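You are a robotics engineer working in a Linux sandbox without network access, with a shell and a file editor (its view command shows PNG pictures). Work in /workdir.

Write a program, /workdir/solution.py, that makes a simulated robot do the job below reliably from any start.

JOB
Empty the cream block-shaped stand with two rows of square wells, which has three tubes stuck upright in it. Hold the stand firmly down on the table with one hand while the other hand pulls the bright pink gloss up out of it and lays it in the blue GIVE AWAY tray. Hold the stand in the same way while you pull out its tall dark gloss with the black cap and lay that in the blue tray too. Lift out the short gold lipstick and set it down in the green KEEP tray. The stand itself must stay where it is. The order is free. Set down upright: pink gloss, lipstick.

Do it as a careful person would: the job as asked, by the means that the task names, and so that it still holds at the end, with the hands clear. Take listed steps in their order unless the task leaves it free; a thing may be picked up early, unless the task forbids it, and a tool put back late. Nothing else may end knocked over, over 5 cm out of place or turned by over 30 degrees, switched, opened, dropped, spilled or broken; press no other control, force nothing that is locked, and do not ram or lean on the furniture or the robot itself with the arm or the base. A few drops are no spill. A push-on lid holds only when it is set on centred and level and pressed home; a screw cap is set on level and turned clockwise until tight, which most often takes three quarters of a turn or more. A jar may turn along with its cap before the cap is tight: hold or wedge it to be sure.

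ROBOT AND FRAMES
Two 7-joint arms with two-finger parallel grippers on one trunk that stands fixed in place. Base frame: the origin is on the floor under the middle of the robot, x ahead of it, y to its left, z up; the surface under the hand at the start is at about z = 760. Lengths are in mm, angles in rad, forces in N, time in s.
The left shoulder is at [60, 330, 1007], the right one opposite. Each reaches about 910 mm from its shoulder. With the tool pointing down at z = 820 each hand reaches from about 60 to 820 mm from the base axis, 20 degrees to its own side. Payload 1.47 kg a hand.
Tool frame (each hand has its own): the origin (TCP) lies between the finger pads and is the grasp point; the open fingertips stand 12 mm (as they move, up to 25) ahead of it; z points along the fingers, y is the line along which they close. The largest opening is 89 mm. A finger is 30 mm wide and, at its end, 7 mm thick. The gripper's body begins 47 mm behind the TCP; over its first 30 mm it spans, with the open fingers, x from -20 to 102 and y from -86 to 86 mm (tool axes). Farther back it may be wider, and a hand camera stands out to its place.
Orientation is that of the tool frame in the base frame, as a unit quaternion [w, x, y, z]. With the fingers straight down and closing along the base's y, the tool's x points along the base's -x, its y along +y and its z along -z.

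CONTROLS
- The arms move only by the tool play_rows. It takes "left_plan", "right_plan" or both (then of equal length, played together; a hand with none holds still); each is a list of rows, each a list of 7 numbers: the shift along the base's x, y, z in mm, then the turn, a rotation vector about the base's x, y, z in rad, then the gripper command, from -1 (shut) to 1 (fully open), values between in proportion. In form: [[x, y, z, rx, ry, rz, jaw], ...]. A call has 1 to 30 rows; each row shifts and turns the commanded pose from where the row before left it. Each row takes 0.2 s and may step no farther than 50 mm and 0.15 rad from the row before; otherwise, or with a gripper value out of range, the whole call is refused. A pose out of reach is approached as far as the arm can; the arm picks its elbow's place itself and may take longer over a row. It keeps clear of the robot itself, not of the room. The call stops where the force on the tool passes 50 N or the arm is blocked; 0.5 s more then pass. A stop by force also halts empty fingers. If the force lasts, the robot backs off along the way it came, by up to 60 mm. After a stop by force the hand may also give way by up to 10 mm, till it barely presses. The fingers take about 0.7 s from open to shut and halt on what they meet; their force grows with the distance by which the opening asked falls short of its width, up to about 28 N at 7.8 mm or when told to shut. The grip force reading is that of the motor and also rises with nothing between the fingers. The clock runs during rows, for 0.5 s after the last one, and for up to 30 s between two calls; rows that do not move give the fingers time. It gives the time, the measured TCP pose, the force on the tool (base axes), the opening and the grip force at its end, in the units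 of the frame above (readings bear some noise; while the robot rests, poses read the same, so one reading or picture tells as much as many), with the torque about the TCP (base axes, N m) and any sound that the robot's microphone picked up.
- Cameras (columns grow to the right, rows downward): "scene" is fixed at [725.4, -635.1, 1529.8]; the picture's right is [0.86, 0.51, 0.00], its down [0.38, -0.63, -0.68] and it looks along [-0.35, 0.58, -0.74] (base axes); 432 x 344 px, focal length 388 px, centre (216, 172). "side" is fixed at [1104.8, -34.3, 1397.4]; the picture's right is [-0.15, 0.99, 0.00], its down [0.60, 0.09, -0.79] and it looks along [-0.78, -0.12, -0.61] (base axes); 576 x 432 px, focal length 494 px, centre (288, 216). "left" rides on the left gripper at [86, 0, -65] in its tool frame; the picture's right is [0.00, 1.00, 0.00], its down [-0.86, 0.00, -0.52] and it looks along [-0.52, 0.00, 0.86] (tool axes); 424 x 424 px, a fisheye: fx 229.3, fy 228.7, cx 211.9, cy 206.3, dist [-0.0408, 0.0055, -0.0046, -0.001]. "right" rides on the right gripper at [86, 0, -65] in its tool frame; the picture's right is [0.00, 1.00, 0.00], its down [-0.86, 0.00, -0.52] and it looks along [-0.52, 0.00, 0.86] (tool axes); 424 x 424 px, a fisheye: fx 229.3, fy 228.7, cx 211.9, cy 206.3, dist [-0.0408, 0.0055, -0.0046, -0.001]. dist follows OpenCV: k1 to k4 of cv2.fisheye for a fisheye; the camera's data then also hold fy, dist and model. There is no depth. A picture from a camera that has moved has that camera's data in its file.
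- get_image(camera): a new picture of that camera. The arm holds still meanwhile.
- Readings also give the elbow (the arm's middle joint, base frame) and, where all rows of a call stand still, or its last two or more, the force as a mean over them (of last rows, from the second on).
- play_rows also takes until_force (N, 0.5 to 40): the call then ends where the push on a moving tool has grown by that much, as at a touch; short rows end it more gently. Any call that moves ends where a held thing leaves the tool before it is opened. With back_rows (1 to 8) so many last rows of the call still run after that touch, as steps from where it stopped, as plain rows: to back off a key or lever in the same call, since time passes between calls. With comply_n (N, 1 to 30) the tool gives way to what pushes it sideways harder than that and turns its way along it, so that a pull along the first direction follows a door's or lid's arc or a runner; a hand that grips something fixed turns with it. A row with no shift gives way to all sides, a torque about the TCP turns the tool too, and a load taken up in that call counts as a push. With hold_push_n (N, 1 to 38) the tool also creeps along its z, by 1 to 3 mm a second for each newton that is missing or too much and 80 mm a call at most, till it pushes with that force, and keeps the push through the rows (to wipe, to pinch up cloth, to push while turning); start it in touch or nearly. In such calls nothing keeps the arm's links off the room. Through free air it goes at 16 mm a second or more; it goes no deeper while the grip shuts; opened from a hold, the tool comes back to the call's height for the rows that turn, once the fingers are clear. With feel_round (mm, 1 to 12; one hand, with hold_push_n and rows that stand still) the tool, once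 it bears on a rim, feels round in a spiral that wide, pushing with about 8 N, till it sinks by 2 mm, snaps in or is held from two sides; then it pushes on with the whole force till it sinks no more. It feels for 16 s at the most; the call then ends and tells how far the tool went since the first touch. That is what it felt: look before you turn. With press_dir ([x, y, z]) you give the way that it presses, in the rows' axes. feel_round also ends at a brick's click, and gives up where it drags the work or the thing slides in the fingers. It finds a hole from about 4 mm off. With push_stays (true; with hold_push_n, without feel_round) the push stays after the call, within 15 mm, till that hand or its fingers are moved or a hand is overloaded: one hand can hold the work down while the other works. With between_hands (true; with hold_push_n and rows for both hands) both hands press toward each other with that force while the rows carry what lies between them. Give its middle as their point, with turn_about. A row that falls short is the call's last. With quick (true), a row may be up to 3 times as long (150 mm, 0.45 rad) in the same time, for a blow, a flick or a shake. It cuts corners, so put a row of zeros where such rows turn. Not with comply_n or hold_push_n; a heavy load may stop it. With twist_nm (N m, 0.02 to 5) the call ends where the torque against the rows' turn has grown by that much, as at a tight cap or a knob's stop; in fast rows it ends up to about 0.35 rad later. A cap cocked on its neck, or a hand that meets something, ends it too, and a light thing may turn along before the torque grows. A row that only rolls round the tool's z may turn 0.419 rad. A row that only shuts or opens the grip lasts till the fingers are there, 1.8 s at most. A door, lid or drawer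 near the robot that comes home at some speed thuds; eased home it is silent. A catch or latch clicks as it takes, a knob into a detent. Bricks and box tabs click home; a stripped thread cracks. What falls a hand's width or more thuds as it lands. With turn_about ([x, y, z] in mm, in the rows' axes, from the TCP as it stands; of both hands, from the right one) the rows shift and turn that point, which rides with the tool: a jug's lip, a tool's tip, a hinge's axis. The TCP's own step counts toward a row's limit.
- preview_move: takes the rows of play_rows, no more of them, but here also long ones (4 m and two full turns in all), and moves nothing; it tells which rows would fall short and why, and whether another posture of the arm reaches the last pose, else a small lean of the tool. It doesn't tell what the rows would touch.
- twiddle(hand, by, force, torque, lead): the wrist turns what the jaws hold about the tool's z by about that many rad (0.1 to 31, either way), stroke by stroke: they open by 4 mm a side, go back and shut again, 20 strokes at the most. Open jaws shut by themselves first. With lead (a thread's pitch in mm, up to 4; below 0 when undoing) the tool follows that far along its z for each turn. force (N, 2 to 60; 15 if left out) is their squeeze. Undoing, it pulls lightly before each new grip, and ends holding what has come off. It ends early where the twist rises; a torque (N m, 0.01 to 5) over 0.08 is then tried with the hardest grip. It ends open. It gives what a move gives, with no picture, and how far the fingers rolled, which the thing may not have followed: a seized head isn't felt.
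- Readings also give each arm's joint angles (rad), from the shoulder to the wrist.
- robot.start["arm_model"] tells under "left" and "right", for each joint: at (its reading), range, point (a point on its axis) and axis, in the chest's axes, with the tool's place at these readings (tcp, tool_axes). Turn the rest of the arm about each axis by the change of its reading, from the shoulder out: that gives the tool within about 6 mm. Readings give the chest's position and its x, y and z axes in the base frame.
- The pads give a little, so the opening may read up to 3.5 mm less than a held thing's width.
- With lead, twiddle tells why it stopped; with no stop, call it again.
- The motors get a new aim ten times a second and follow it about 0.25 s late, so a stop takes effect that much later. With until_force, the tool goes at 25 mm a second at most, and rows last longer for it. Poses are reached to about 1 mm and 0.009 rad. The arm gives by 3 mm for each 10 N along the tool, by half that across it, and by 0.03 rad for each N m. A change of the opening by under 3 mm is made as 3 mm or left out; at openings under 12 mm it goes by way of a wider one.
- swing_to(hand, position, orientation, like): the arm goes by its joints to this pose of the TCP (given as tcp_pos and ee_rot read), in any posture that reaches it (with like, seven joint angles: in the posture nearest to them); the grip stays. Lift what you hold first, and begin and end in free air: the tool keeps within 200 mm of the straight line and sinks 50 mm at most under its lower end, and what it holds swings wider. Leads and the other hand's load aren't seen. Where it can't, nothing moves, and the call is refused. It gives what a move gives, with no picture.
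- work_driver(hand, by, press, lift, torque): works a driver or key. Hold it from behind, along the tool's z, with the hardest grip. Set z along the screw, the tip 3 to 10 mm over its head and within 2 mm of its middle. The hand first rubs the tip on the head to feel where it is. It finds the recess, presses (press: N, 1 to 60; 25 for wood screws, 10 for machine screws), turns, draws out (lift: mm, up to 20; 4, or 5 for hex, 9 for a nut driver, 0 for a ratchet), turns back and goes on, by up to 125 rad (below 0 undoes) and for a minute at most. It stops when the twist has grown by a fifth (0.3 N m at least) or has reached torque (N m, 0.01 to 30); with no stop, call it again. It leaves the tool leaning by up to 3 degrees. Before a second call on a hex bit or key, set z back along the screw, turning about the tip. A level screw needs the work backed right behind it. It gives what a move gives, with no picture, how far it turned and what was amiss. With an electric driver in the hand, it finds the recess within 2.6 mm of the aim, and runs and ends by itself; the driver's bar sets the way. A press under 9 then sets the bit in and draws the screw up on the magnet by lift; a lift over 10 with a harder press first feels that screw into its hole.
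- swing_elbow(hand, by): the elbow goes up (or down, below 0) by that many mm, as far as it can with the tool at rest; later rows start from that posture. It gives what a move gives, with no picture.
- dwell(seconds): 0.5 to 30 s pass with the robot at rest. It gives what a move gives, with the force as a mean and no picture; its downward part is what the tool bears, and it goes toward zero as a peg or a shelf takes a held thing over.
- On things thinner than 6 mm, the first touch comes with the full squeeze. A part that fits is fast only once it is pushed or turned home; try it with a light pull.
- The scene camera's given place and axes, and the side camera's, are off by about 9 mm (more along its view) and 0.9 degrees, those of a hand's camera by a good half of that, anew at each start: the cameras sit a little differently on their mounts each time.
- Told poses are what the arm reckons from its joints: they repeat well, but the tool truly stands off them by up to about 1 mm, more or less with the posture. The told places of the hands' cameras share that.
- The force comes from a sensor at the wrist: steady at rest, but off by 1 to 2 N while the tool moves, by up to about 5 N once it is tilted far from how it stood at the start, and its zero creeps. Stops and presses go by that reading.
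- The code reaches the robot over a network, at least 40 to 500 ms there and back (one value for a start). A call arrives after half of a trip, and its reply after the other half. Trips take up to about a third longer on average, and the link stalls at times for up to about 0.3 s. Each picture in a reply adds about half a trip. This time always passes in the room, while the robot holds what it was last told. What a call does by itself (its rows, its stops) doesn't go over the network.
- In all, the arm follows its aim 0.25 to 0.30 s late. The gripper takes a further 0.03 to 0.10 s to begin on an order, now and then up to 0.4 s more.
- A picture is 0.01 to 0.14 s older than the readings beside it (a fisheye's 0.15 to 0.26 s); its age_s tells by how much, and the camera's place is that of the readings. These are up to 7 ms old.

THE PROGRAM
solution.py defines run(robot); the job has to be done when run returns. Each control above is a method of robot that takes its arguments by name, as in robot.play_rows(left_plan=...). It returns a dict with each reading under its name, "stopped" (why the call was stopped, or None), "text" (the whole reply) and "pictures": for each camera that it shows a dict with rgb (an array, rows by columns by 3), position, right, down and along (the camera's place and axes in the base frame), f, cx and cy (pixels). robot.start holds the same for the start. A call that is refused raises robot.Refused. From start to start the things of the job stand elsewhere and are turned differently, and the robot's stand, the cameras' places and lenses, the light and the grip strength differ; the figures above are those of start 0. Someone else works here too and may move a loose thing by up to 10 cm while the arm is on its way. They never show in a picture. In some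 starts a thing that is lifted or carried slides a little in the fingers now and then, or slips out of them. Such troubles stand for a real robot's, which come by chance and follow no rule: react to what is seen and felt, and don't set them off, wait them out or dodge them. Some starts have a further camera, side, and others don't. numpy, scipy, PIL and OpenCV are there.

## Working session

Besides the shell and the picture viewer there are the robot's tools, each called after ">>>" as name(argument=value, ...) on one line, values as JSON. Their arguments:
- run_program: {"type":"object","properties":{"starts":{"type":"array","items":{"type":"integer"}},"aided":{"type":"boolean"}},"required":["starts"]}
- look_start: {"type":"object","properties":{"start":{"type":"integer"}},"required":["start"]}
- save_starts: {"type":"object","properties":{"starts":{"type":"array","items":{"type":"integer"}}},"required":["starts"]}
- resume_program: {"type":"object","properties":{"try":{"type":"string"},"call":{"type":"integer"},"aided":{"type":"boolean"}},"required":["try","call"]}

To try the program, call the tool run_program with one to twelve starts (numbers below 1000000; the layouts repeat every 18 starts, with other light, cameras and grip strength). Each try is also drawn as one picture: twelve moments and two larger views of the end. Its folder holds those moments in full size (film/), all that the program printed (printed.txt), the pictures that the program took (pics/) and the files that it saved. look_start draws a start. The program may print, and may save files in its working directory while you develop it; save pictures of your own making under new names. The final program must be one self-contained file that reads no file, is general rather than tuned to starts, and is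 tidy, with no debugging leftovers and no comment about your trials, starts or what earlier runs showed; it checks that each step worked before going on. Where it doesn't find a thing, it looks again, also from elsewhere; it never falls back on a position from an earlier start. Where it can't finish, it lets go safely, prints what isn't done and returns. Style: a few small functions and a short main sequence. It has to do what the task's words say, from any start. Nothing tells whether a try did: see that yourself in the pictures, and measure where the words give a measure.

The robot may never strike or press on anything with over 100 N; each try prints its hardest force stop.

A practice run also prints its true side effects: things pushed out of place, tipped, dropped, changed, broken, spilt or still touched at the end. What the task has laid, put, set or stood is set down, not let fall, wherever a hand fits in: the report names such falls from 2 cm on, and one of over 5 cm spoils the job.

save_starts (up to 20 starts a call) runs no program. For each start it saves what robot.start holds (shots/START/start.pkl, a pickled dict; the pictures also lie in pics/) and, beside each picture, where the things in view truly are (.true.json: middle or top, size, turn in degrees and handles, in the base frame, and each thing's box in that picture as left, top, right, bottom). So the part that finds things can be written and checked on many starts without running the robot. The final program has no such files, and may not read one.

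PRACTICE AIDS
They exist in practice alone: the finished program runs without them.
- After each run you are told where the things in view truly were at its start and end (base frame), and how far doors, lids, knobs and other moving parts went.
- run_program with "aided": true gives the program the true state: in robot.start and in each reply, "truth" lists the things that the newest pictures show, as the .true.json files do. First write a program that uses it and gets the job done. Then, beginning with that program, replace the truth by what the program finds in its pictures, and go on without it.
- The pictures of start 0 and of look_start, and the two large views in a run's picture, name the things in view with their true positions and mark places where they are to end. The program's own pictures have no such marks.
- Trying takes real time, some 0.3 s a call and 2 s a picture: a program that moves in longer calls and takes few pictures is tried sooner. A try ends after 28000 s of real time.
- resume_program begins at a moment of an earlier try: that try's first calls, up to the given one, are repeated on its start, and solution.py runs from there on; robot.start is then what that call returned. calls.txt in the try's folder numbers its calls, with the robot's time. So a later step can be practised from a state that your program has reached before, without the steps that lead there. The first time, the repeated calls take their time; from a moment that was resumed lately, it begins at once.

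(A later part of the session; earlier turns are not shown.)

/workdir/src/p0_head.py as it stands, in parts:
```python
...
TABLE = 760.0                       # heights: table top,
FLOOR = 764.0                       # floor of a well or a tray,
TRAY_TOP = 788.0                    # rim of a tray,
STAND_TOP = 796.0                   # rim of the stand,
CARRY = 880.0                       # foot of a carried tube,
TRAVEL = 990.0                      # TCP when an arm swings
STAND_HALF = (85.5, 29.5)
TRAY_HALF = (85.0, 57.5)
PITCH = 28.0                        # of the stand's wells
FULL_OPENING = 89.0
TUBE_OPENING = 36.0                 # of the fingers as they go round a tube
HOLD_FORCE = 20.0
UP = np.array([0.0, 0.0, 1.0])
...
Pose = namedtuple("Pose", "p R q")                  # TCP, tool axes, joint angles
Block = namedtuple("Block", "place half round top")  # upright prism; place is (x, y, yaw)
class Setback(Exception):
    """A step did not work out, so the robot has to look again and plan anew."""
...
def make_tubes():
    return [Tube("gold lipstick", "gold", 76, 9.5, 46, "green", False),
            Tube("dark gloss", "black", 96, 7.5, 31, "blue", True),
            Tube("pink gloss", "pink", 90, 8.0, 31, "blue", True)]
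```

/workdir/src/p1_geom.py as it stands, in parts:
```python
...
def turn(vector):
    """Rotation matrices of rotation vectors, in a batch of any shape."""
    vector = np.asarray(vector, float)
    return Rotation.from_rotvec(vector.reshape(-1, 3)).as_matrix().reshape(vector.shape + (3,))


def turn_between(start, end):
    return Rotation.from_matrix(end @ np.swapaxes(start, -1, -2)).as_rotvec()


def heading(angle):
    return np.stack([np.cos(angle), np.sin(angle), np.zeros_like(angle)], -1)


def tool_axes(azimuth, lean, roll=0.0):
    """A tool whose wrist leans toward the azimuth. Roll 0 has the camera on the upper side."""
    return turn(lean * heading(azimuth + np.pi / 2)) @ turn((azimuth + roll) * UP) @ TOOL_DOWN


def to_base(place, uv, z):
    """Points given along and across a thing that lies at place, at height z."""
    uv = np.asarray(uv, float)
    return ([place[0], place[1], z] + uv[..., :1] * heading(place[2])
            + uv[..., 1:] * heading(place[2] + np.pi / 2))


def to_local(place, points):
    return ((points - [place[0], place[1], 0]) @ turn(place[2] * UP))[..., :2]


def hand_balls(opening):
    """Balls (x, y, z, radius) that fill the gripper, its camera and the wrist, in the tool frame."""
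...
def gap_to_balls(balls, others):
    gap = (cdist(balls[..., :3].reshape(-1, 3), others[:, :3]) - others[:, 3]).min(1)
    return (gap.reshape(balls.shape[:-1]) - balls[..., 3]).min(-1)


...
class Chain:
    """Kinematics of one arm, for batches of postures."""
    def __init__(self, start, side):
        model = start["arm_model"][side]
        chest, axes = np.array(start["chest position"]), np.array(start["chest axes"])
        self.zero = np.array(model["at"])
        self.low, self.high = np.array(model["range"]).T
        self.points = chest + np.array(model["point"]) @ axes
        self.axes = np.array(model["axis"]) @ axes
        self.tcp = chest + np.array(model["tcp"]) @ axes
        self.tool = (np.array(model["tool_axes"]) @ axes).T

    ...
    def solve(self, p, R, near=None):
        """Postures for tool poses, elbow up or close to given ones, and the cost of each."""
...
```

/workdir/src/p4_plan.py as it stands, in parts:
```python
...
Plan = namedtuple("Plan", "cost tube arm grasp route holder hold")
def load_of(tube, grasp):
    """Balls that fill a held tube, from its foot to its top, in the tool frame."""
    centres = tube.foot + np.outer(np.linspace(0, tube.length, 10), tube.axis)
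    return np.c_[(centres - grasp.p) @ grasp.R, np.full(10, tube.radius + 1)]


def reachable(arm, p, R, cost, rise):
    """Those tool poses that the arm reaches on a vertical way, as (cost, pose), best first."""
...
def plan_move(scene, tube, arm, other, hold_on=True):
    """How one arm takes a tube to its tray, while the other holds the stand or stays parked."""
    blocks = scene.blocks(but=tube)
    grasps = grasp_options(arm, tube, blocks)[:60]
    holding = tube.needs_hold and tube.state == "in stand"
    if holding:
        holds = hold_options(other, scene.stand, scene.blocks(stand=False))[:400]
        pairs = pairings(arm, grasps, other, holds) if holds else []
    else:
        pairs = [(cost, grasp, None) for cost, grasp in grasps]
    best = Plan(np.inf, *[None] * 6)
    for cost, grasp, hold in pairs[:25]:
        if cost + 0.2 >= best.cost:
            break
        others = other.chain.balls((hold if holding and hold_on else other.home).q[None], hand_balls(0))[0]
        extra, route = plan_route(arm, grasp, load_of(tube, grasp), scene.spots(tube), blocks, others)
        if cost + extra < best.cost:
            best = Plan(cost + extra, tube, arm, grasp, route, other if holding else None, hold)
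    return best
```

```bash
cd /workdir; cat > src/p2_vision.py <<'E'
# ---------------------------------------------------------------- vision

View = namedtuple("View", "picture position axes rgb")      # axes: right, down and along
MAP_STEP = 2.0                                              # mm per pixel of a map of the table


def make_view(picture, mount, white):
    """A picture with the camera's mounting error (turn, shift) and colour cast taken out."""
    axes = np.array([picture["right"], picture["down"], picture["along"]])
    return View(picture, picture["position"] + mount[3:] @ axes, turn(mount[:3]) @ axes,
                ((picture["rgb"] + 8.0) / white).astype(np.float32))


def sample(view, image, points):
    """What an image of the view's size shows at points of the room; zero outside it."""
    lens = view.picture
    x, y, z = np.moveaxis((points - view.position) @ view.axes.T, -1, 0)
    if "dist" in lens:
        angle = np.arctan2(np.hypot(x, y), z)
        scale = angle * np.polyval([*lens["dist"][::-1], 1], angle ** 2) / (np.hypot(x, y) + 1e-9)
    else:
        scale = 1 / np.maximum(z, 1e-3)
    columns, rows = (np.float32(c + f * scale * d).reshape(-1, z.shape[-1]) for c, f, d in (
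        (lens["cx"], lens["f"], x), (lens["cy"], lens.get("fy", lens["f"]), y)))
    return cv2.remap(image, columns, rows, cv2.INTER_LINEAR).reshape(z.shape + image.shape[2:])


def ramp(value, low, high):
    return np.clip((value - low) / (high - low), 0, 1)


def likeness(view, colour):
    """How much each pixel looks like a colour, from 0 to 1."""
    r, g, b = np.moveaxis(np.log(view.rgb), -1, 0)
    if colour == "pink":
        return ramp(r - g, 0.4, 0.8) * ramp(b - g, 0.15, 0.4)
    if colour == "gold":
        return ramp(g - b, 0.15, 0.35) * ramp(r - g, 0.45, 0.3)
    if colour == "black":
        return ramp(r, -0.8, -1.1) * ramp(r - g, 0.3, 0.15)
    tint = ramp(b - r, 0.1, 0.2) if colour == "blue" else ramp(g - (r + b) / 2, 0.02, 0.06)
    return tint * ramp(g, -1.0, -0.7)


def lightness(view):
    """Cream stands out most from the red-brown table in green and blue."""
    return np.log(view.rgb[..., 1] + view.rgb[..., 2] + 0.2)


def map_points(around, z):
    """A level grid round a place, or over the whole work area."""
    x0, x1, y0, y1 = (230, 950, -560, 560) if around is None else (
        np.repeat(around[:2], 2) + [-230, 230, -230, 230])
    x, y = np.meshgrid(np.arange(x0, x1, MAP_STEP), np.arange(y0, y1, MAP_STEP))
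    return np.dstack([x, y, np.full_like(x, z)])


def stencil(yaw):
    """Coordinates along and across a turned thing, for the pixels of a filter kernel."""
    steps = MAP_STEP * np.arange(-58, 59)
    grid = np.dstack([*np.meshgrid(steps, steps), np.zeros((117, 117))])
    return np.moveaxis(to_local((0, 0, yaw), grid), -1, 0)


def mean_under(image, kernel):
    return cv2.filter2D(image, -1, np.float32(kernel / kernel.sum()), borderType=cv2.BORDER_CONSTANT)


def best_place(points, score_at):
    """The highest score over the map and all yaws, and its place (x, y, yaw)."""
    best = (-np.inf, None)
    for yaw in np.radians(range(0, 180, 3)):
        _, score, _, (column, row) = cv2.minMaxLoc(score_at(yaw))
        if score > best[0]:
            best = (score, np.array([*points[row, column, :2], yaw]))
    return best


def find_stand(view, around=None):
    """Search for the grid of thin light lines that the stand's walls make."""
    points = map_points(around, STAND_TOP)
    light = sample(view, lightness(view), points)

    def lines(normal):
        shift = 6 / MAP_STEP * heading(normal)[:2]
        beside = [cv2.warpAffine(light, np.c_[np.eye(2), s], light.shape[::-1]) for s in (shift, -shift)]
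        return np.tanh((light - np.maximum(*beside)) / 0.15)

    def score_at(yaw):
        u, v = stencil(yaw)
        inside = (abs(u) < STAND_HALF[0] + 1) & (abs(v) < STAND_HALF[1] + 1)
        du, dv = (abs((w + PITCH / 2) % PITCH - PITCH / 2) for w in (u, v))
        return (0.5 * mean_under(lines(yaw), inside * (dv > 5) * ramp(du, 1.5, 0.5))
                + 0.5 * mean_under(lines(yaw + np.pi / 2), inside * (du > 5) * ramp(dv, 1.5, 0.5)))

    return best_place(points, score_at)


def find_tray(view, colour, around=None):
    """Search for a tray-sized patch of the colour."""
    points = map_points(around, (TABLE + TRAY_TOP) / 2)
    tinted = sample(view, likeness(view, colour), points)

    def score_at(yaw):
        u, v = stencil(yaw)
        out = np.maximum(abs(u) - TRAY_HALF[0], abs(v) - TRAY_HALF[1])
        return (0.5 * mean_under(tinted, out < 0) + 0.5 * mean_under(tinted, (out < 0) & (out > -16))
                - mean_under(tinted, (out > 0) & (out < 16)))

    return best_place(points, score_at)


def wall_marks(view, stand):
    """Points on the rims of the stand's walls: their rays, each wall's normal and offset, colours."""
    walls = [((u, v), (1, 0)) for u in range(-3, 4) for v in (-0.5, 0.5)]
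    walls += [((u + 0.5, v), (0, 1)) for u in range(-3, 3) for v in (-1, 0, 1)]
    middle, normal = np.array(walls).transpose(1, 0, 2) * [[[PITCH]], [[1]]]
    across, along = np.arange(-14, 14.01, 0.25), np.linspace(-7, 7, 7)
    uv = (middle[:, None, None] + across[:, None, None] * normal[:, None, None]
          + along[:, None] * normal[:, None, None, ::-1])
    profile = sample(view, lightness(view), to_base(stand, uv, STAND_TOP)).mean(2)
    peak = 24 + gaussian_filter1d(profile, 5, order=2)[:, 24:-24].argmin(1)
    level = [profile[np.arange(len(walls)), peak + k] for k in (0, -20, 20)]
    seen = level[0] - np.maximum(level[1], level[2]) > 0.08
    points = to_base(stand, middle + across[peak, None] * normal, STAND_TOP)[seen]
    return (points - view.position) @ view.axes.T, normal[seen], np.sum(middle * normal, 1)[seen], points


def fit_stand(pictures, guesses, mount, white, calibrate=False):
    """Fit the stand's place to one hand's pictures, and the camera's mounting error as well if asked.

    Also gives, for the worst picture, the share of the 32 wall pieces that agree with the fit.
    """
    freedom = np.repeat([0.03, 20], 3) * calibrate

    def misses(x):
        result = []
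        for picture, (rays, normal, offset, _) in zip(pictures, marks):
            axes = np.array([picture["right"], picture["down"], picture["along"]])
            error = mount + freedom * x[3:]
            position, rays = picture["position"] + error[3:] @ axes, rays @ turn(error[:3]) @ axes
            points = position + rays * (STAND_TOP - position[2]) / rays[:, 2:]
            result.append(np.sum(to_local(x[:3], points) * normal, 1) - offset)
        return result

    x = np.r_[guesses[0], np.zeros(6)]
    for _ in range(3):
        views = [make_view(picture, mount + freedom * x[3:], white) for picture in pictures]
        marks = [wall_marks(view, guess) for view, guess in zip(views, guesses)]
        for loss in ("soft_l1", "cauchy"):
            x = least_squares(lambda x: np.concatenate([*misses(x), x[3:]]), x, loss=loss, f_scale=0.6,
                              x_scale="jac").x
        guesses = [x[:3]] * len(pictures)
    return x[:3], mount + freedom * x[3:], min(np.sum(abs(m) < 1.5) for m in misses(x)) / 32


def cap_score(view, tube, feet, axis):
    """How well the view shows the tube's cap, for a batch of places of its foot."""
    toward = view.position - feet - tube.length * axis
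    side = np.cross(axis, toward)
    side /= np.linalg.norm(side, axis=-1, keepdims=True) + 1e-9
    away = np.cross(axis, side)
    r, top = tube.radius, tube.length
    heights = np.linspace(top - tube.cap + 8, top - 1, 4)
    inner = [(h, s * r, 0) for h in heights for s in (-0.7, 0, 0.7)]
    inner += [(top - 1, s * r, a * r) for s, a in ((-0.5, 0.5), (0, 0.7), (0.5, 0.5), (0, -0.7))]
    outer = [(h, s * (r + 2.5), 0) for h in heights for s in (-1, 1)]
    outer += [(top + 1, s * (r + 2.5), a * (r + 2.5)) for s, a in ((-0.6, 0.8), (0, 1), (0, 1), (0.6, 0.8))]
    frame = np.stack(np.broadcast_arrays(axis, side, away), -2)
    like = likeness(view, tube.colour)
    inside, outside = (sample(view, like, feet[:, None] + np.array(p) @ frame).mean(1) for p in (inner, outer))
    return inside - outside


def locate_tube(views, tube, guesses, reach):
    """The best place for the foot of a standing tube within reach of any guess, and its score."""
    steps = np.linspace(-reach, reach, 2 * reach + 1)
    feet = (np.array(guesses)[:, None] + list(product(steps, steps, [0]))).reshape(-1, 3)
    scores = np.mean([cap_score(view, tube, feet, UP) for view in views], 0)
    near_best = scores >= scores.max() - 0.03
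    near_best &= np.linalg.norm(feet - feet[scores.argmax()], axis=1) < 5
    return scores.max(), feet[near_best].mean(0)


E
cat > src/p3_arm.py <<'E'
# ---------------------------------------------------------------- arms

class Arm:
    """One arm with its gripper and camera. Both arms share the newest readings."""

    def __init__(self, robot, side, readings):
        self.robot, self.side, self.readings = robot, side, readings
        self.chain = Chain(robot.start, side)
        self.outward = 1 if side == "left" else -1
        self.other = None
        self.opening = FULL_OPENING
        self.holding_down = False
        self.mount, self.white, self.calibrated = np.zeros(6), np.full(3, 200.0), False
        p, R = np.array([[330.0, 430 * self.outward, 1080]]), tool_axes(np.pi, 0)[None]
        self.home = Pose(p[0], R[0], self.chain.solve(p, R)[0][0])

    def read(self, name):
        return np.array(self.readings[f"{self.side}_{name}"])

    @property
    def pose(self):
        return Pose(self.read("tcp_pos"), Rotation.from_quat(np.roll(self.read("ee_rot"), -1)).as_matrix(),
                    self.read("joint angles"))

    def balls(self):
        return self.chain.balls(self.pose.q[None], hand_balls(self.opening))[0]

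    def play(self, rows, **options):
        """Play rows of shifts and turns, and tell why they were stopped, if they were."""
        rows = [[*map(float, row), 2 * self.opening / FULL_OPENING - 1] for row in rows]
        for first in range(0, len(rows), 30):
            self.readings.update(self.robot.play_rows(**{f"{self.side}_plan": rows[first:first + 30]}, **options))
            if self.readings["stopped"]:
                break
        return self.readings["stopped"]

    def line(self, p, R=None, step=40):
        now = self.pose
        shift, spin = p - now.p, np.zeros(3) if R is None else turn_between(now.R, R)
        count = int(max(np.linalg.norm(shift) / step, np.linalg.norm(spin) / 0.12)) + 1
        return [np.r_[shift, spin] / count] * count

    def move(self, p, R=None, step=40, **options):
        """Go straight to a pose; it is a setback to be stopped or to fall short."""
        stopped = self.play(self.line(p, R, step), **options)
        if stopped or np.linalg.norm(self.pose.p - p) > 5:
            raise Setback(f"the {self.side} hand did not get where it should ({stopped or 'out of reach'})")

    def touch_down(self, lowest, force):
        """Sink slowly until something bears the tool, and tell whether anything did."""
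        return bool(self.play(self.line(np.r_[self.pose.p[:2], lowest], step=1.5), until_force=force))

    def grip(self, opening):
        if opening != self.opening:
            self.opening = opening
            self.play([np.zeros(6)])

    def rise(self):
        """Go straight up to where the arm may swing. This also ends a press on the stand."""
        self.holding_down = False
        if self.pose.p[2] < TRAVEL - 5:
            self.play(self.line(np.r_[self.pose.p[:2], TRAVEL], step=25))

    def swing(self, goal):
        """Swing to the goal, or to over it if it is low, provided that the way is clear."""
        way = self.chain.balls(np.linspace(self.pose.q, goal.q, 15), hand_balls(self.opening))
        lift = np.linspace(0, max(TRAVEL - goal.p[2], 0), 15)
        way[:, :len(hand_balls(0)), 2] += lift[:, None]
        if gap_to_balls(way, self.other.balls()).min() < 5 or (way @ [0, 0, 1, -1]).min() < CARRY:
            return False
        try:
            self.readings.update(self.robot.swing_to(
                hand=self.side, position=(goal.p + lift[-1] * UP).tolist(), like=goal.q.tolist(),
                orientation=np.roll(Rotation.from_matrix(goal.R).as_quat(), 1).tolist()))
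        except self.robot.Refused:
            return False
        return not self.readings["stopped"]

    def travel(self, goal):
        """Go to a pose from anywhere, by way of the parking place if need be."""
        self.rise()
        if not (self.swing(goal) or self.swing(self.home) and self.swing(goal)):
            raise Setback(f"the {self.side} arm found no clear way")
        if goal.p[2] < TRAVEL:
            self.move(goal.p, goal.R)

    def park(self):
        if np.linalg.norm(self.pose.p - self.home.p) > 5:
            self.travel(self.home)

    def look(self):
        self.readings.update(self.robot.dwell(seconds=0.5))
        picture = self.robot.get_image(camera=self.side)["pictures"][self.side]
        return make_view(picture, self.mount, self.white)

    def look_at(self, target, in_tool, roll=0.0, least_lean=0.0):
        """Take a picture with the target at a given point of the tool frame, leaning to reach it."""
        azimuth = np.arctan2(*(self.chain.points[0] - target)[1::-1])
        leans = np.arange(least_lean, 1.1, 0.15)
        R = np.array([tool_axes(azimuth, lean, roll) for lean in leans])
        p = target - R @ np.array(in_tool, float)
        p[:, 2] = np.maximum(p[:, 2], STAND_TOP + 150)
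        options = reachable(self, p, R, leans ** 2, 40)
        if not options:
            return None
        self.travel(options[0][1])
        return self.look()


def make_arms(robot):
    readings = dict(robot.start)
    right, left = Arm(robot, "right", readings), Arm(robot, "left", readings)
    right.other, left.other = left, right
    return right, left


def park_both(arms):
    """Park the arms, first the one that reaches farther over to the other's side."""
    for arm in arms:
        arm.rise()
    for arm in sorted(arms, key=lambda arm: arm.outward * arm.pose.p[1]):
        arm.park()


E
cat > src/p5_task.py <<'E'
# ---------------------------------------------------------------- what lies where

class Scene:
    """The places of the stand, the trays and the tubes as they were last seen."""

    def __init__(self):
        self.stand, self.trays, self.tubes = None, {}, make_tubes()

    def blocks(self, but=None, stand=True):
        blocks = [Block(self.stand, STAND_HALF, 0, STAND_TOP)] if stand else []
        blocks += [Block(place, TRAY_HALF, 0, TRAY_TOP) for place in self.trays.values()]
        return blocks + [Block((*t.foot[:2], 0), (0, 0), t.radius, t.foot[2] + t.length)
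                         for t in self.tubes if t is not but and t.foot is not None]

    def wells(self):
        return to_base(self.stand, PITCH * np.array(list(product(np.arange(-2.5, 3), (-0.5, 0.5)))), FLOOR)

    def spots(self, tube):
        """Free places for a tube in its tray."""
        spots = to_base(self.trays[tube.tray], [(-42, 0), (42, 0)] if tube.tray == "blue" else [(0, 0)], FLOOR)
        return [spot for spot in spots
                if all(np.linalg.norm(spot - t.foot) > 50 for t in self.tubes if t.state == "done")]


def alike(place, old):
    """The same place with its yaw, which is known only up to half a turn, nearest to the old one."""
    return np.r_[place[:2], old[2] + (place[2] - old[2] + np.pi / 2) % np.pi - np.pi / 2]


def wide_pictures(arms, targets):
    pictures = []
    for x, y in targets:
        arm = arms[y > 0]
        arm.other.park()
        view = arm.look_at(np.array([x, y, TABLE]), (-25, 0, 310), least_lean=0.3)
        pictures += [(arm, view.picture)] if view else []
    return pictures


def measure_stand(arm, rough):
    """Look at the stand from three sides to learn its place and how the hand's camera sits and tints."""
    arm.other.park()
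    target = np.r_[rough[:2], STAND_TOP]
    views = [arm.look_at(target, in_tool, roll) for in_tool, roll in (
        ((30, 0, 160), -1.7), ((-10, 0, 200), 0.0), ((60, 0, 160), 1.7))]
    views = [view for view in views if view]
    found = [find_stand(view, rough) for view in views]
    if len(views) < 2 or min(score for score, _ in found) < 0.35:
        raise Setback("the stand is not where it was seen")
    pictures = [view.picture for view in views]
    stand, mount, agreeing = fit_stand(pictures, [alike(place, rough) for _, place in found],
                                       arm.mount, arm.white, calibrate=not arm.calibrated)
    note("measure", arm.side, found, stand, mount, agreeing)
    if agreeing < 0.5:
        raise Setback("the pictures of the stand do not agree")
    views = [make_view(picture, mount, 1.0) for picture in pictures]
    rims = np.vstack([sample(view, view.rgb, wall_marks(view, stand)[3]) for view in views])
    arm.mount, arm.white, arm.calibrated = mount, np.percentile(rims, 70, axis=0), True
    return stand, [make_view(picture, arm.mount, arm.white) for picture in pictures]


def survey(arms, scene):
    park_both(arms)
    wide = wide_pictures(arms, [(540, -200), (540, 170)])

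    def best(find, *args):
        return max((find(make_view(picture, arm.mount, arm.white), *args) for arm, picture in wide),
                   key=lambda found: found[0])

    score, scene.stand = best(find_stand)
    note("wide stand", score, scene.stand)
    views = []
    for arm in arms[::-1]:
        scene.stand, close = measure_stand(arm, scene.stand)
        views += close
    for colour in ("blue", "green"):
        score, scene.trays[colour] = best(find_tray, colour)
        note("wide tray", colour, score, scene.trays[colour])
    for tube in scene.tubes:
        if tube.state != "done":
            score, foot = locate_tube(views, tube, scene.wells(), 4)
            note("well", tube.name, score, foot)
            tube.foot, tube.axis, tube.state = foot, UP, "in stand"
    park_both(arms)


# ---------------------------------------------------------------- the steps

def choose_move(arms, scene):
    todo = [tube for tube in scene.tubes if tube.state in ("in stand", "astray")]
    for hold_on in (True, False):
        best = Plan(np.inf, *[None] * 6)
        for arm, tube in product(arms, todo):
            best = min(best, plan_move(scene, tube, arm, arm.other, hold_on), key=lambda plan: plan.cost)
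            if best.cost < 0.6:
                break
        if np.isfinite(best.cost):
            return best
    raise Setback("no tube can be reached safely")


def hold_stand(arm, hold, scene):
    """Press the shut fingertips down on the middle of the stand, and leave them pressing."""
    arm.grip(0)
    arm.travel(hold._replace(p=hold.p + 100 * UP))
    score, place = find_stand(arm.look(), scene.stand)
    note("hold look", score, place)
    if score > 0.35 and np.linalg.norm(place[:2] - scene.stand[:2]) > 6:
        raise Setback("the stand has been moved")
    arm.move(hold.p + 8 * UP, hold.R, step=5, until_force=5)
    touched = arm.touch_down(hold.p[2] - 7, 4)
    note("hold touch", touched, arm.pose.p - hold.p)
    if not touched:
        raise Setback("the stand is not under the holding hand")
    arm.play([np.zeros(6)] * 5, hold_push_n=HOLD_FORCE, press_dir=[0, 0, -1], push_stays=True)
    note("hold", arm.read("force"), arm.pose.p - hold.p)
    if arm.read("force")[2] < 0.6 * HOLD_FORCE:
        raise Setback("the stand is not held down")
    arm.holding_down = True


def take_tube(plan):
    """Come down the route to the tube, line up on it, and shut the fingers."""
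    arm, tube, grasp = plan.arm, plan.tube, plan.grasp
    lifted, aside, over, _ = plan.route
    arm.grip(TUBE_OPENING)
    arm.travel(over)
    for stop in (aside, lifted):
        arm.move(stop.p, stop.R)
    arm.move(grasp.p + 65 * UP, grasp.R)
    score, foot = locate_tube([arm.look()], tube, [tube.foot], 8)
    note("line up", tube.name, score, foot, foot - tube.foot)
    arm.move(grasp.p, grasp.R, step=5, until_force=5)
    arm.grip(0)
    note("grip", arm.read("gripper_width"), arm.read("force"), arm.other.read("force"))
    if abs(arm.read("gripper_width") - 2 * tube.radius + 0.5) > 3:
        raise Setback(f"the fingers missed the {tube.name}")
    tube.state = "in hand"


def deliver(plan, scene):
    arm, tube = plan.arm, plan.tube
    lifted, aside, over, down = plan.route
    load = load_of(tube, arm.pose)
    arm.move(arm.pose.p + 3 * UP, step=3)
    note("pull", arm.read("force"))
    arm.move(lifted.p, step=12)
    for stop in (aside, over):
        arm.move(stop.p, stop.R, step=25)
    score, place = find_tray(arm.look(), tube.tray, scene.trays[tube.tray])
    note("tray look", tube.tray, score, place)
    arm.move(down.p + 30 * UP, down.R, step=5, until_force=4)
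    touched = arm.touch_down(down.p[2] - 8, 3)
    note("set down", touched, arm.pose.p - down.p, arm.other.read("force"))
    tube.foot = np.r_[(arm.pose.p + arm.pose.R @ load[0, :3])[:2], FLOOR]
    arm.grip(TUBE_OPENING)
    arm.move(down.p + 75 * UP, step=15)
    score, foot = locate_tube([arm.look()], tube, [tube.foot], 8)
    note("check", tube.name, score, foot, foot - tube.foot)
    tube.state = "done"


def run(robot):
    arms, scene = make_arms(robot), Scene()
    survey(arms, scene)
    while any(tube.state != "done" for tube in scene.tubes):
        plan = choose_move(arms, scene)
        note("plan", plan.tube.name, plan.arm.side, plan.cost)
        if plan.hold:
            hold_stand(plan.holder, plan.hold, scene)
        take_tube(plan)
        deliver(plan, scene)
        park_both(arms)
E
cat > dev/logger.py <<'E'


# ======== development logger (not part of the final program)
import pickle, time, traceback
np.set_printoptions(precision=2, suppress=True, linewidth=200)
LOG = []
KEYS = {'lipstick stand': 'stand', 'give away tray': 'blue', 'keep tray': 'green', 'berry lip gloss': 'dark', 'berry lip gloss wand': 'darkcap',
        'fuchsia lip gloss': 'pink', 'fuchsia lip gloss wand': 'pinkcap', 'scarlet lipstick': 'gold', 'scarlet lipstick cap': 'goldcap'}
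STATE = {'clock': 0, 'n': 0, 'truth': {}}
def note(*a):
    print('[%d %.0fs]' % (STATE['n'], STATE['clock']), *[round(float(x), 2) if isinstance(x, (float, np.floating)) else x for x in a])
    LOG.append(('note', a))
class Spy:
    def __init__(s, robot):
        s._r = robot; s.start = robot.start; s.Refused = robot.Refused; s._see(robot.start)
    def _see(s, r):
        for t in r.get('truth', []):
            k = KEYS.get(t['name'])
            if k and ('centre' in t or k in ('blue', 'green')):
                c = np.array(t.get('centre') or np.add(t['top'], [0, 0, 10])); old = STATE['truth'].get(k)
                new = (c, t['yaw'], t.get('tilt', 0))
                if old is not None and ((k in ('stand', 'blue', 'green') and np.linalg.norm(c - old[0]) > 1.8) or abs(new[2] - old[2]) > 1):
                    print('   TRUTH change', STATE['n'], k, old, '->', new)
                STATE['truth'][k] = new
    def __getattr__(s, name):
        f = getattr(s._r, name)
        def call(**k):
            STATE['n'] += 1
            try: r = f(**k)
            except s.Refused as e:
                print('   REFUSED', name, e); raise
            STATE['clock'] = r.get('clock', STATE['clock']); s._see(r)
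            extra = [l for l in r['text'].split('\n') if any(w in l for w in ('sound', 'reach', 'short', 'heard', 'slid', 'slip'))]
            if extra or (r['stopped'] and 'as much as was asked' not in r['stopped']): print('   CALL', STATE['n'], name, r['stopped'], extra)
            LOG.append((name, k, {a: b for a, b in r.items() if a != 'text'}, dict(STATE['truth'])))
            return r
        return call
_run = run
def run(robot):
    t0 = time.process_time()
    try: _run(Spy(robot))
    except Exception: print(traceback.format_exc())
    print('TRUTH end', STATE['truth'], 'cpu %.0f' % (time.process_time() - t0))
    pickle.dump(LOG, open('log.pkl', 'wb'))
E
cat > build.sh <<'E'
#!/bin/bash
cd /workdir
cat src/p0_head.py src/p1_geom.py src/p2_vision.py src/p3_arm.py src/p4_plan.py src/p5_task.py > dev/full.py
if [ "$1" = final ]; then grep -v '^ *note(' dev/full.py > solution.py; else cat dev/full.py dev/logger.py $1 > solution.py; fi
python3 -m py_compile solution.py && wc -l solution.py
E
chmod +x build.sh; sed -i 's/for cost, grasp, hold in pairs\[:25\]:/for cost, grasp, hold in pairs[:60]:/; s/grasp_options(arm, tube, blocks)\[:60\]/grasp_options(arm, tube, blocks)[:80]/' src/p4_plan.py; ./build.sh
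```

```text
838 solution.py
```

>>> run_program(starts=[0], aided=true)

```text
start 0: the program ran to its end; ended at 31 s after 21 calls; force stops 0; side effects: none; picture: runs/007_start0/film.png
truly, at the start (base frame, mm): lipstick stand middle [388.0, -16.0, 778.0], turned -73.0 degrees; fuchsia lip gloss middle [422.0, -79.0, 794.0], turned -28.0 degrees; give away tray top [443.0, -289.0, 764.0], turned -36.0 degrees; berry lip gloss middle [381.0, 55.0, 796.0], turned -103.0 degrees; keep tray top [665.0, -120.0, 764.0], turned -90.0 degrees; berry lip gloss wand middle [381.0, 55.0, 815.0], turned -103.0 degrees; scarlet lipstick cap middle [354.0, 47.0, 817.0], turned -93.0 degrees; fuchsia lip gloss wand middle [422.0, -79.0, 812.0], turned -28.0 degrees; give away tray middle [443.0, -289.0, 774.0], turned -36.0 degrees; nude lip gloss middle [679.0, -265.0, 767.0], turned -174.0 degrees
truly, at the end (base frame, mm): lipstick stand middle [388.0, -16.0, 778.0], turned -73.0 degrees; fuchsia lip gloss middle [422.0, -79.0, 794.0], turned -28.0 degrees; give away tray top [443.0, -289.0, 764.0], turned -36.0 degrees; berry lip gloss middle [381.0, 55.0, 796.0], turned -103.0 degrees; scarlet lipstick middle [354.0, 47.0, 779.0], turned -93.0 degrees; keep tray top [665.0, -120.0, 764.0], turned -90.0 degrees; fuchsia lip gloss wand middle [422.0, -79.0, 812.0], turned -28.0 degrees; berry lip gloss wand middle [381.0, 55.0, 815.0], turned -103.0 degrees; scarlet lipstick cap middle [354.0, 47.0, 817.0], turned -93.0 degrees; give away tray middle [443.0, -289.0, 774.0], turned -36.0 degrees; keep tray middle [665.0, -120.0, 774.0], turned -90.0 degrees; nude lip gloss middle [679.0, -265.0, 767.0], turned -174.0 degrees; peach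 mini lip gloss middle [740.0, 63.0, 767.0], turned -39.0 degrees
[9 14s] wide stand 0.82 [392.   -14.     1.88]
[21 31s] measure left [(0.5784907937049866, array([398.  , -46.  ,   1.88])), (0.7132750749588013, array([392.  , -14.  ,   1.88])), (0.5911644101142883, array([386.  , -12.  ,   1.88]))] [393.33 -29.83   1.71] [ -0.48   0.04  -0.16   3.02 101.65  64.67] 0.44
Traceback (most recent call last):
  File "solution.py", line 835, in run
    try: _run(Spy(robot))
         ~~~~^^^^^^^^^^^^
  File "solution.py", line 786, in run
    survey(arms, scene)
    ~~~~~~^^^^^^^^^^^^^
  File "solution.py", line 695, in survey
    scene.stand, close = measure_stand(arm, scene.stand)
                         ~~~~~~~~~~~~~^^^^^^^^^^^^^^^^^^
  File "solution.py", line 676, in measure_stand
    raise Setback("the pictures of the stand do not agree")
<run_path>.Setback: the pictures of the stand do not agree

TRUTH end {'stand': (array([388., -16., 778.]), -73.0, 0), 'pink': (array([422., -79., 794.]), -28.0, 0), 'blue': (array([ 443., -289.,  774.]), -36.0, 0), 'dark': (array([381.,  55., 796.]), -103.0, 0), 'green': (array([ 665., -120.,  774.]), -90.0, 0), 'darkcap': (array([381.,  55., 815.]), -103.0, 0), 'goldcap': (array([354.,  47., 817.]), -93.0, 0), 'pinkcap': (array([422., -79., 812.]), -28.0, 0), 'gold': (array([354.,  47., 779.]), -93.0, 0)} cpu 3
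```

```bash
cd /workdir && ls && cat build.sh && cat src/p0_head.py src/p1_geom.py
```

```text
__pycache__
build.sh
dev
mont.py
pics
runs
shots
solution.py
src
start0
t2.py
tools_truth.py
v
#!/bin/bash
cd /workdir
cat src/p0_head.py src/p1_geom.py src/p2_vision.py src/p3_arm.py src/p4_plan.py src/p5_task.py > dev/full.py
if [ "$1" = final ]; then grep -v '^ *note(' dev/full.py > solution.py; else cat dev/full.py dev/logger.py $1 > solution.py; fi
python3 -m py_compile solution.py && wc -l solution.py
"""Empty the lipstick stand into the two trays.

The lipstick is lifted out with one hand and stood in the green tray. For each gloss one hand
presses the stand down on the table while the other pulls the gloss out and sets it down in the
blue tray. Lengths are in mm, angles in rad, forces in N, all in the base frame unless noted.
"""
from collections import namedtuple
from dataclasses import dataclass
from itertools import product

import cv2
import numpy as np
from scipy.ndimage import gaussian_filter1d
from scipy.optimize import least_squares
from scipy.spatial.distance import cdist
from scipy.spatial.transform import Rotation

TABLE = 760.0                       # heights: table top,
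FLOOR = 764.0                       # floor of a well or a tray,
TRAY_TOP = 788.0                    # rim of a tray,
STAND_TOP = 796.0                   # rim of the stand,
CARRY = 880.0                       # foot of a carried tube,
TRAVEL = 990.0                      # TCP when an arm swings
STAND_HALF = (85.5, 29.5)
TRAY_HALF = (85.0, 57.5)
PITCH = 28.0                        # of the stand's wells
FULL_OPENING = 89.0
TUBE_OPENING = 36.0                 # of the fingers as they go round a tube
HOLD_FORCE = 20.0
UP = np.array([0.0, 0.0, 1.0])
TOOL_DOWN = np.diag([-1.0, 1.0, -1.0])

Pose = namedtuple("Pose", "p R q")                  # TCP, tool axes, joint angles
Block = namedtuple("Block", "place half round top")  # upright prism; place is (x, y, yaw)


class Setback(Exception):
    """A step did not work out, so the robot has to look again and plan anew."""


@dataclass
class Tube:
    name: str
    colour: str                     # of the cap
    length: float
    radius: float
    cap: float                      # length of the cap
    tray: str
    needs_hold: bool
    foot: np.ndarray = None         # None while its place is unknown
    axis: np.ndarray = None         # from the foot to the cap
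    state: str = "lost"             # "in stand", "astray", "in hand", "done" or "lost"


def make_tubes():
    return [Tube("gold lipstick", "gold", 76, 9.5, 46, "green", False),
            Tube("dark gloss", "black", 96, 7.5, 31, "blue", True),
            Tube("pink gloss", "pink", 90, 8.0, 31, "blue", True)]


# ---------------------------------------------------------------- geometry

def turn(vector):
    """Rotation matrices of rotation vectors, in a batch of any shape."""
    vector = np.asarray(vector, float)
    return Rotation.from_rotvec(vector.reshape(-1, 3)).as_matrix().reshape(vector.shape + (3,))


def turn_between(start, end):
    return Rotation.from_matrix(end @ np.swapaxes(start, -1, -2)).as_rotvec()


def heading(angle):
    return np.stack([np.cos(angle), np.sin(angle), np.zeros_like(angle)], -1)


def tool_axes(azimuth, lean, roll=0.0):
    """A tool whose wrist leans toward the azimuth. Roll 0 has the camera on the upper side."""
    return turn(lean * heading(azimuth + np.pi / 2)) @ turn((azimuth + roll) * UP) @ TOOL_DOWN


def to_base(place, uv, z):
    """Points given along and across a thing that lies at place, at height z."""
    uv = np.asarray(uv, float)
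    return ([place[0], place[1], z] + uv[..., :1] * heading(place[2])
            + uv[..., 1:] * heading(place[2] + np.pi / 2))


def to_local(place, points):
    return ((points - [place[0], place[1], 0]) @ turn(place[2] * UP))[..., :2]


def hand_balls(opening):
    """Balls (x, y, z, radius) that fill the gripper, its camera and the wrist, in the tool frame."""
    y = opening / 2
    half = [(x, y + 3.5, z, 4) for x in (-11.5, -4, 4, 11.5) for z in (21.5, 14)]
    half += [(x, y + 6.5, z, 8) for x in (-9, 0, 9) for z in (6, -5, -16)]
    half += [(0, y + 12, -28, 13), (0, y + 26, -38, 12), (0, y + 39, -48, 12)]
    half += [(x, side, -59, 15) for x in (-12, 12) for side in (12, 28, 43)]
    half += [(0, 30, -80, 31), (0, 20, -105, 37), (0, 12, -132, 41)]
    middle = [(94, 0, -78, 28), (60, 0, -110, 14), (-45, 0, -95, 22), (-45, 0, -110, 22),
              (0, 0, -170, 50), (0, 0, -215, 46), (0, 0, -260, 50)]
    return np.vstack([half, np.multiply(half, [1, -1, 1, 1]), middle])


def posed(balls, p, R):
    """Balls of the tool frame at a batch of tool poses."""
    centres = p[..., None, :] + balls[:, :3] @ np.swapaxes(R, -1, -2)
    return np.concatenate([centres, np.broadcast_to(balls[:, 3:], centres.shape[:-1] + (1,))], -1)


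def raised(balls, heights):
    """The room that balls sweep on a vertical move."""
    return np.concatenate([balls + [0, 0, h, 0] for h in heights], -2)


def gap_to_blocks(balls, blocks):
    gap = balls[..., 2] - TABLE
    for block in blocks:
        outside = np.maximum(abs(to_local(block.place, balls[..., :3])) - block.half, 0)
        beside = np.maximum(np.hypot(outside[..., 0], outside[..., 1]) - block.round, 0)
        gap = np.minimum(gap, np.hypot(beside, np.maximum(balls[..., 2] - block.top, 0)))
    return (gap - balls[..., 3]).min(-1)


def gap_to_balls(balls, others):
    gap = (cdist(balls[..., :3].reshape(-1, 3), others[:, :3]) - others[:, 3]).min(1)
    return (gap.reshape(balls.shape[:-1]) - balls[..., 3]).min(-1)


def shortfall(value, need, want):
    """The cost of a margin: none from want on, 1 at need, infinite below it."""
    return np.where(value < need, np.inf, np.clip((want - value) / (want - need), 0, None) ** 2)


class Chain:
    """Kinematics of one arm, for batches of postures."""

    def __init__(self, start, side):
        model = start["arm_model"][side]
        chest, axes = np.array(start["chest position"]), np.array(start["chest axes"])
        self.zero = np.array(model["at"])
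        self.low, self.high = np.array(model["range"]).T
        self.points = chest + np.array(model["point"]) @ axes
        self.axes = np.array(model["axis"]) @ axes
        self.tcp = chest + np.array(model["tcp"]) @ axes
        self.tool = (np.array(model["tool_axes"]) @ axes).T

    def forward(self, q):
        """The TCP, the tool axes, and a point and the direction of each joint axis."""
        turns = turn((q - self.zero)[..., None] * self.axes)
        R, shift, points, axes = np.tile(np.eye(3), (len(q), 1, 1)), 0.0, [], []
        for i in range(7):
            points.append(R @ self.points[i] + shift)
            axes.append(R @ self.axes[i])
            R = R @ turns[:, i]
            shift = points[-1] - R @ self.points[i]
        return R @ self.tcp + shift, R @ self.tool, np.stack(points, 1), np.stack(axes, 1)

    def solve(self, p, R, near=None):
        """Postures for tool poses, elbow up or close to given ones, and the cost of each."""
        rest = np.tile([0, 0.2, 0, 1.8, 0, 1.2, 0], (len(p), 1))
        rest[:, 0] = np.arctan2(*(p - self.points[0]).T[1::-1]) * np.sign(self.axes[0, 2])
        q = rest.copy() if near is None else near.copy()
        for left in range(36 if near is None else 5, 0, -1):
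            tcp, tool, points, axes = self.forward(q)
            error = np.hstack([(p - tcp) / 300, turn_between(tool, R)])[..., None]
            JT = np.concatenate([np.cross(axes, tcp[:, None] - points) / 300, axes], 2)
            J = JT.transpose(0, 2, 1)
            drift = ((rest - q) * [0, 0, 0.3, 0, 0.1, 0, 0] * (left > 6))[..., None]
            step = (drift + JT @ np.linalg.solve(J @ JT + 1e-3 * np.eye(6), error - J @ drift))[..., 0]
            q += step / np.maximum(1, abs(step).max(1, keepdims=True) / 0.4)
            if near is None:
                q[:, 6] = (q[:, 6] + np.pi) % (2 * np.pi) - np.pi
        margin = np.minimum(q - self.low, self.high - q).min(1)
        agility = np.sqrt(np.linalg.eigvalsh(J @ JT)[:, 0].clip(0))
        cost = shortfall(margin, 0.15, 0.5) + shortfall(agility, 0.06, 0.25)
        return q, np.where(abs(error).max((1, 2)) < 0.004, cost, np.inf)

    def link_balls(self, q):
        """Balls that fill the upper arm, the forearm and the wrist joints."""
        _, _, points, axes = self.forward(q)
        back = axes[:, 4] * np.sign(np.sum(axes[:, 4] * (points[:, 3] - points[:, 4]), 1))[:, None]
        balls = [(points[:, 0] + (points[:, 2] - points[:, 0]) * k, 70) for k in (0, 0.3, 0.6, 0.9)]
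        balls += [(points[:, 3], 85), (points[:, 4], 68)]
        balls += [(points[:, 4] + back * k, 62) for k in (60, 120, 180, 240, 300)]
        return np.stack([np.c_[centre, np.full(len(q), r)] for centre, r in balls], 1)

    def balls(self, q, tool_balls):
        p, R, _, _ = self.forward(q)
        return np.concatenate([posed(tool_balls, p, R), self.link_balls(q)], 1)
```

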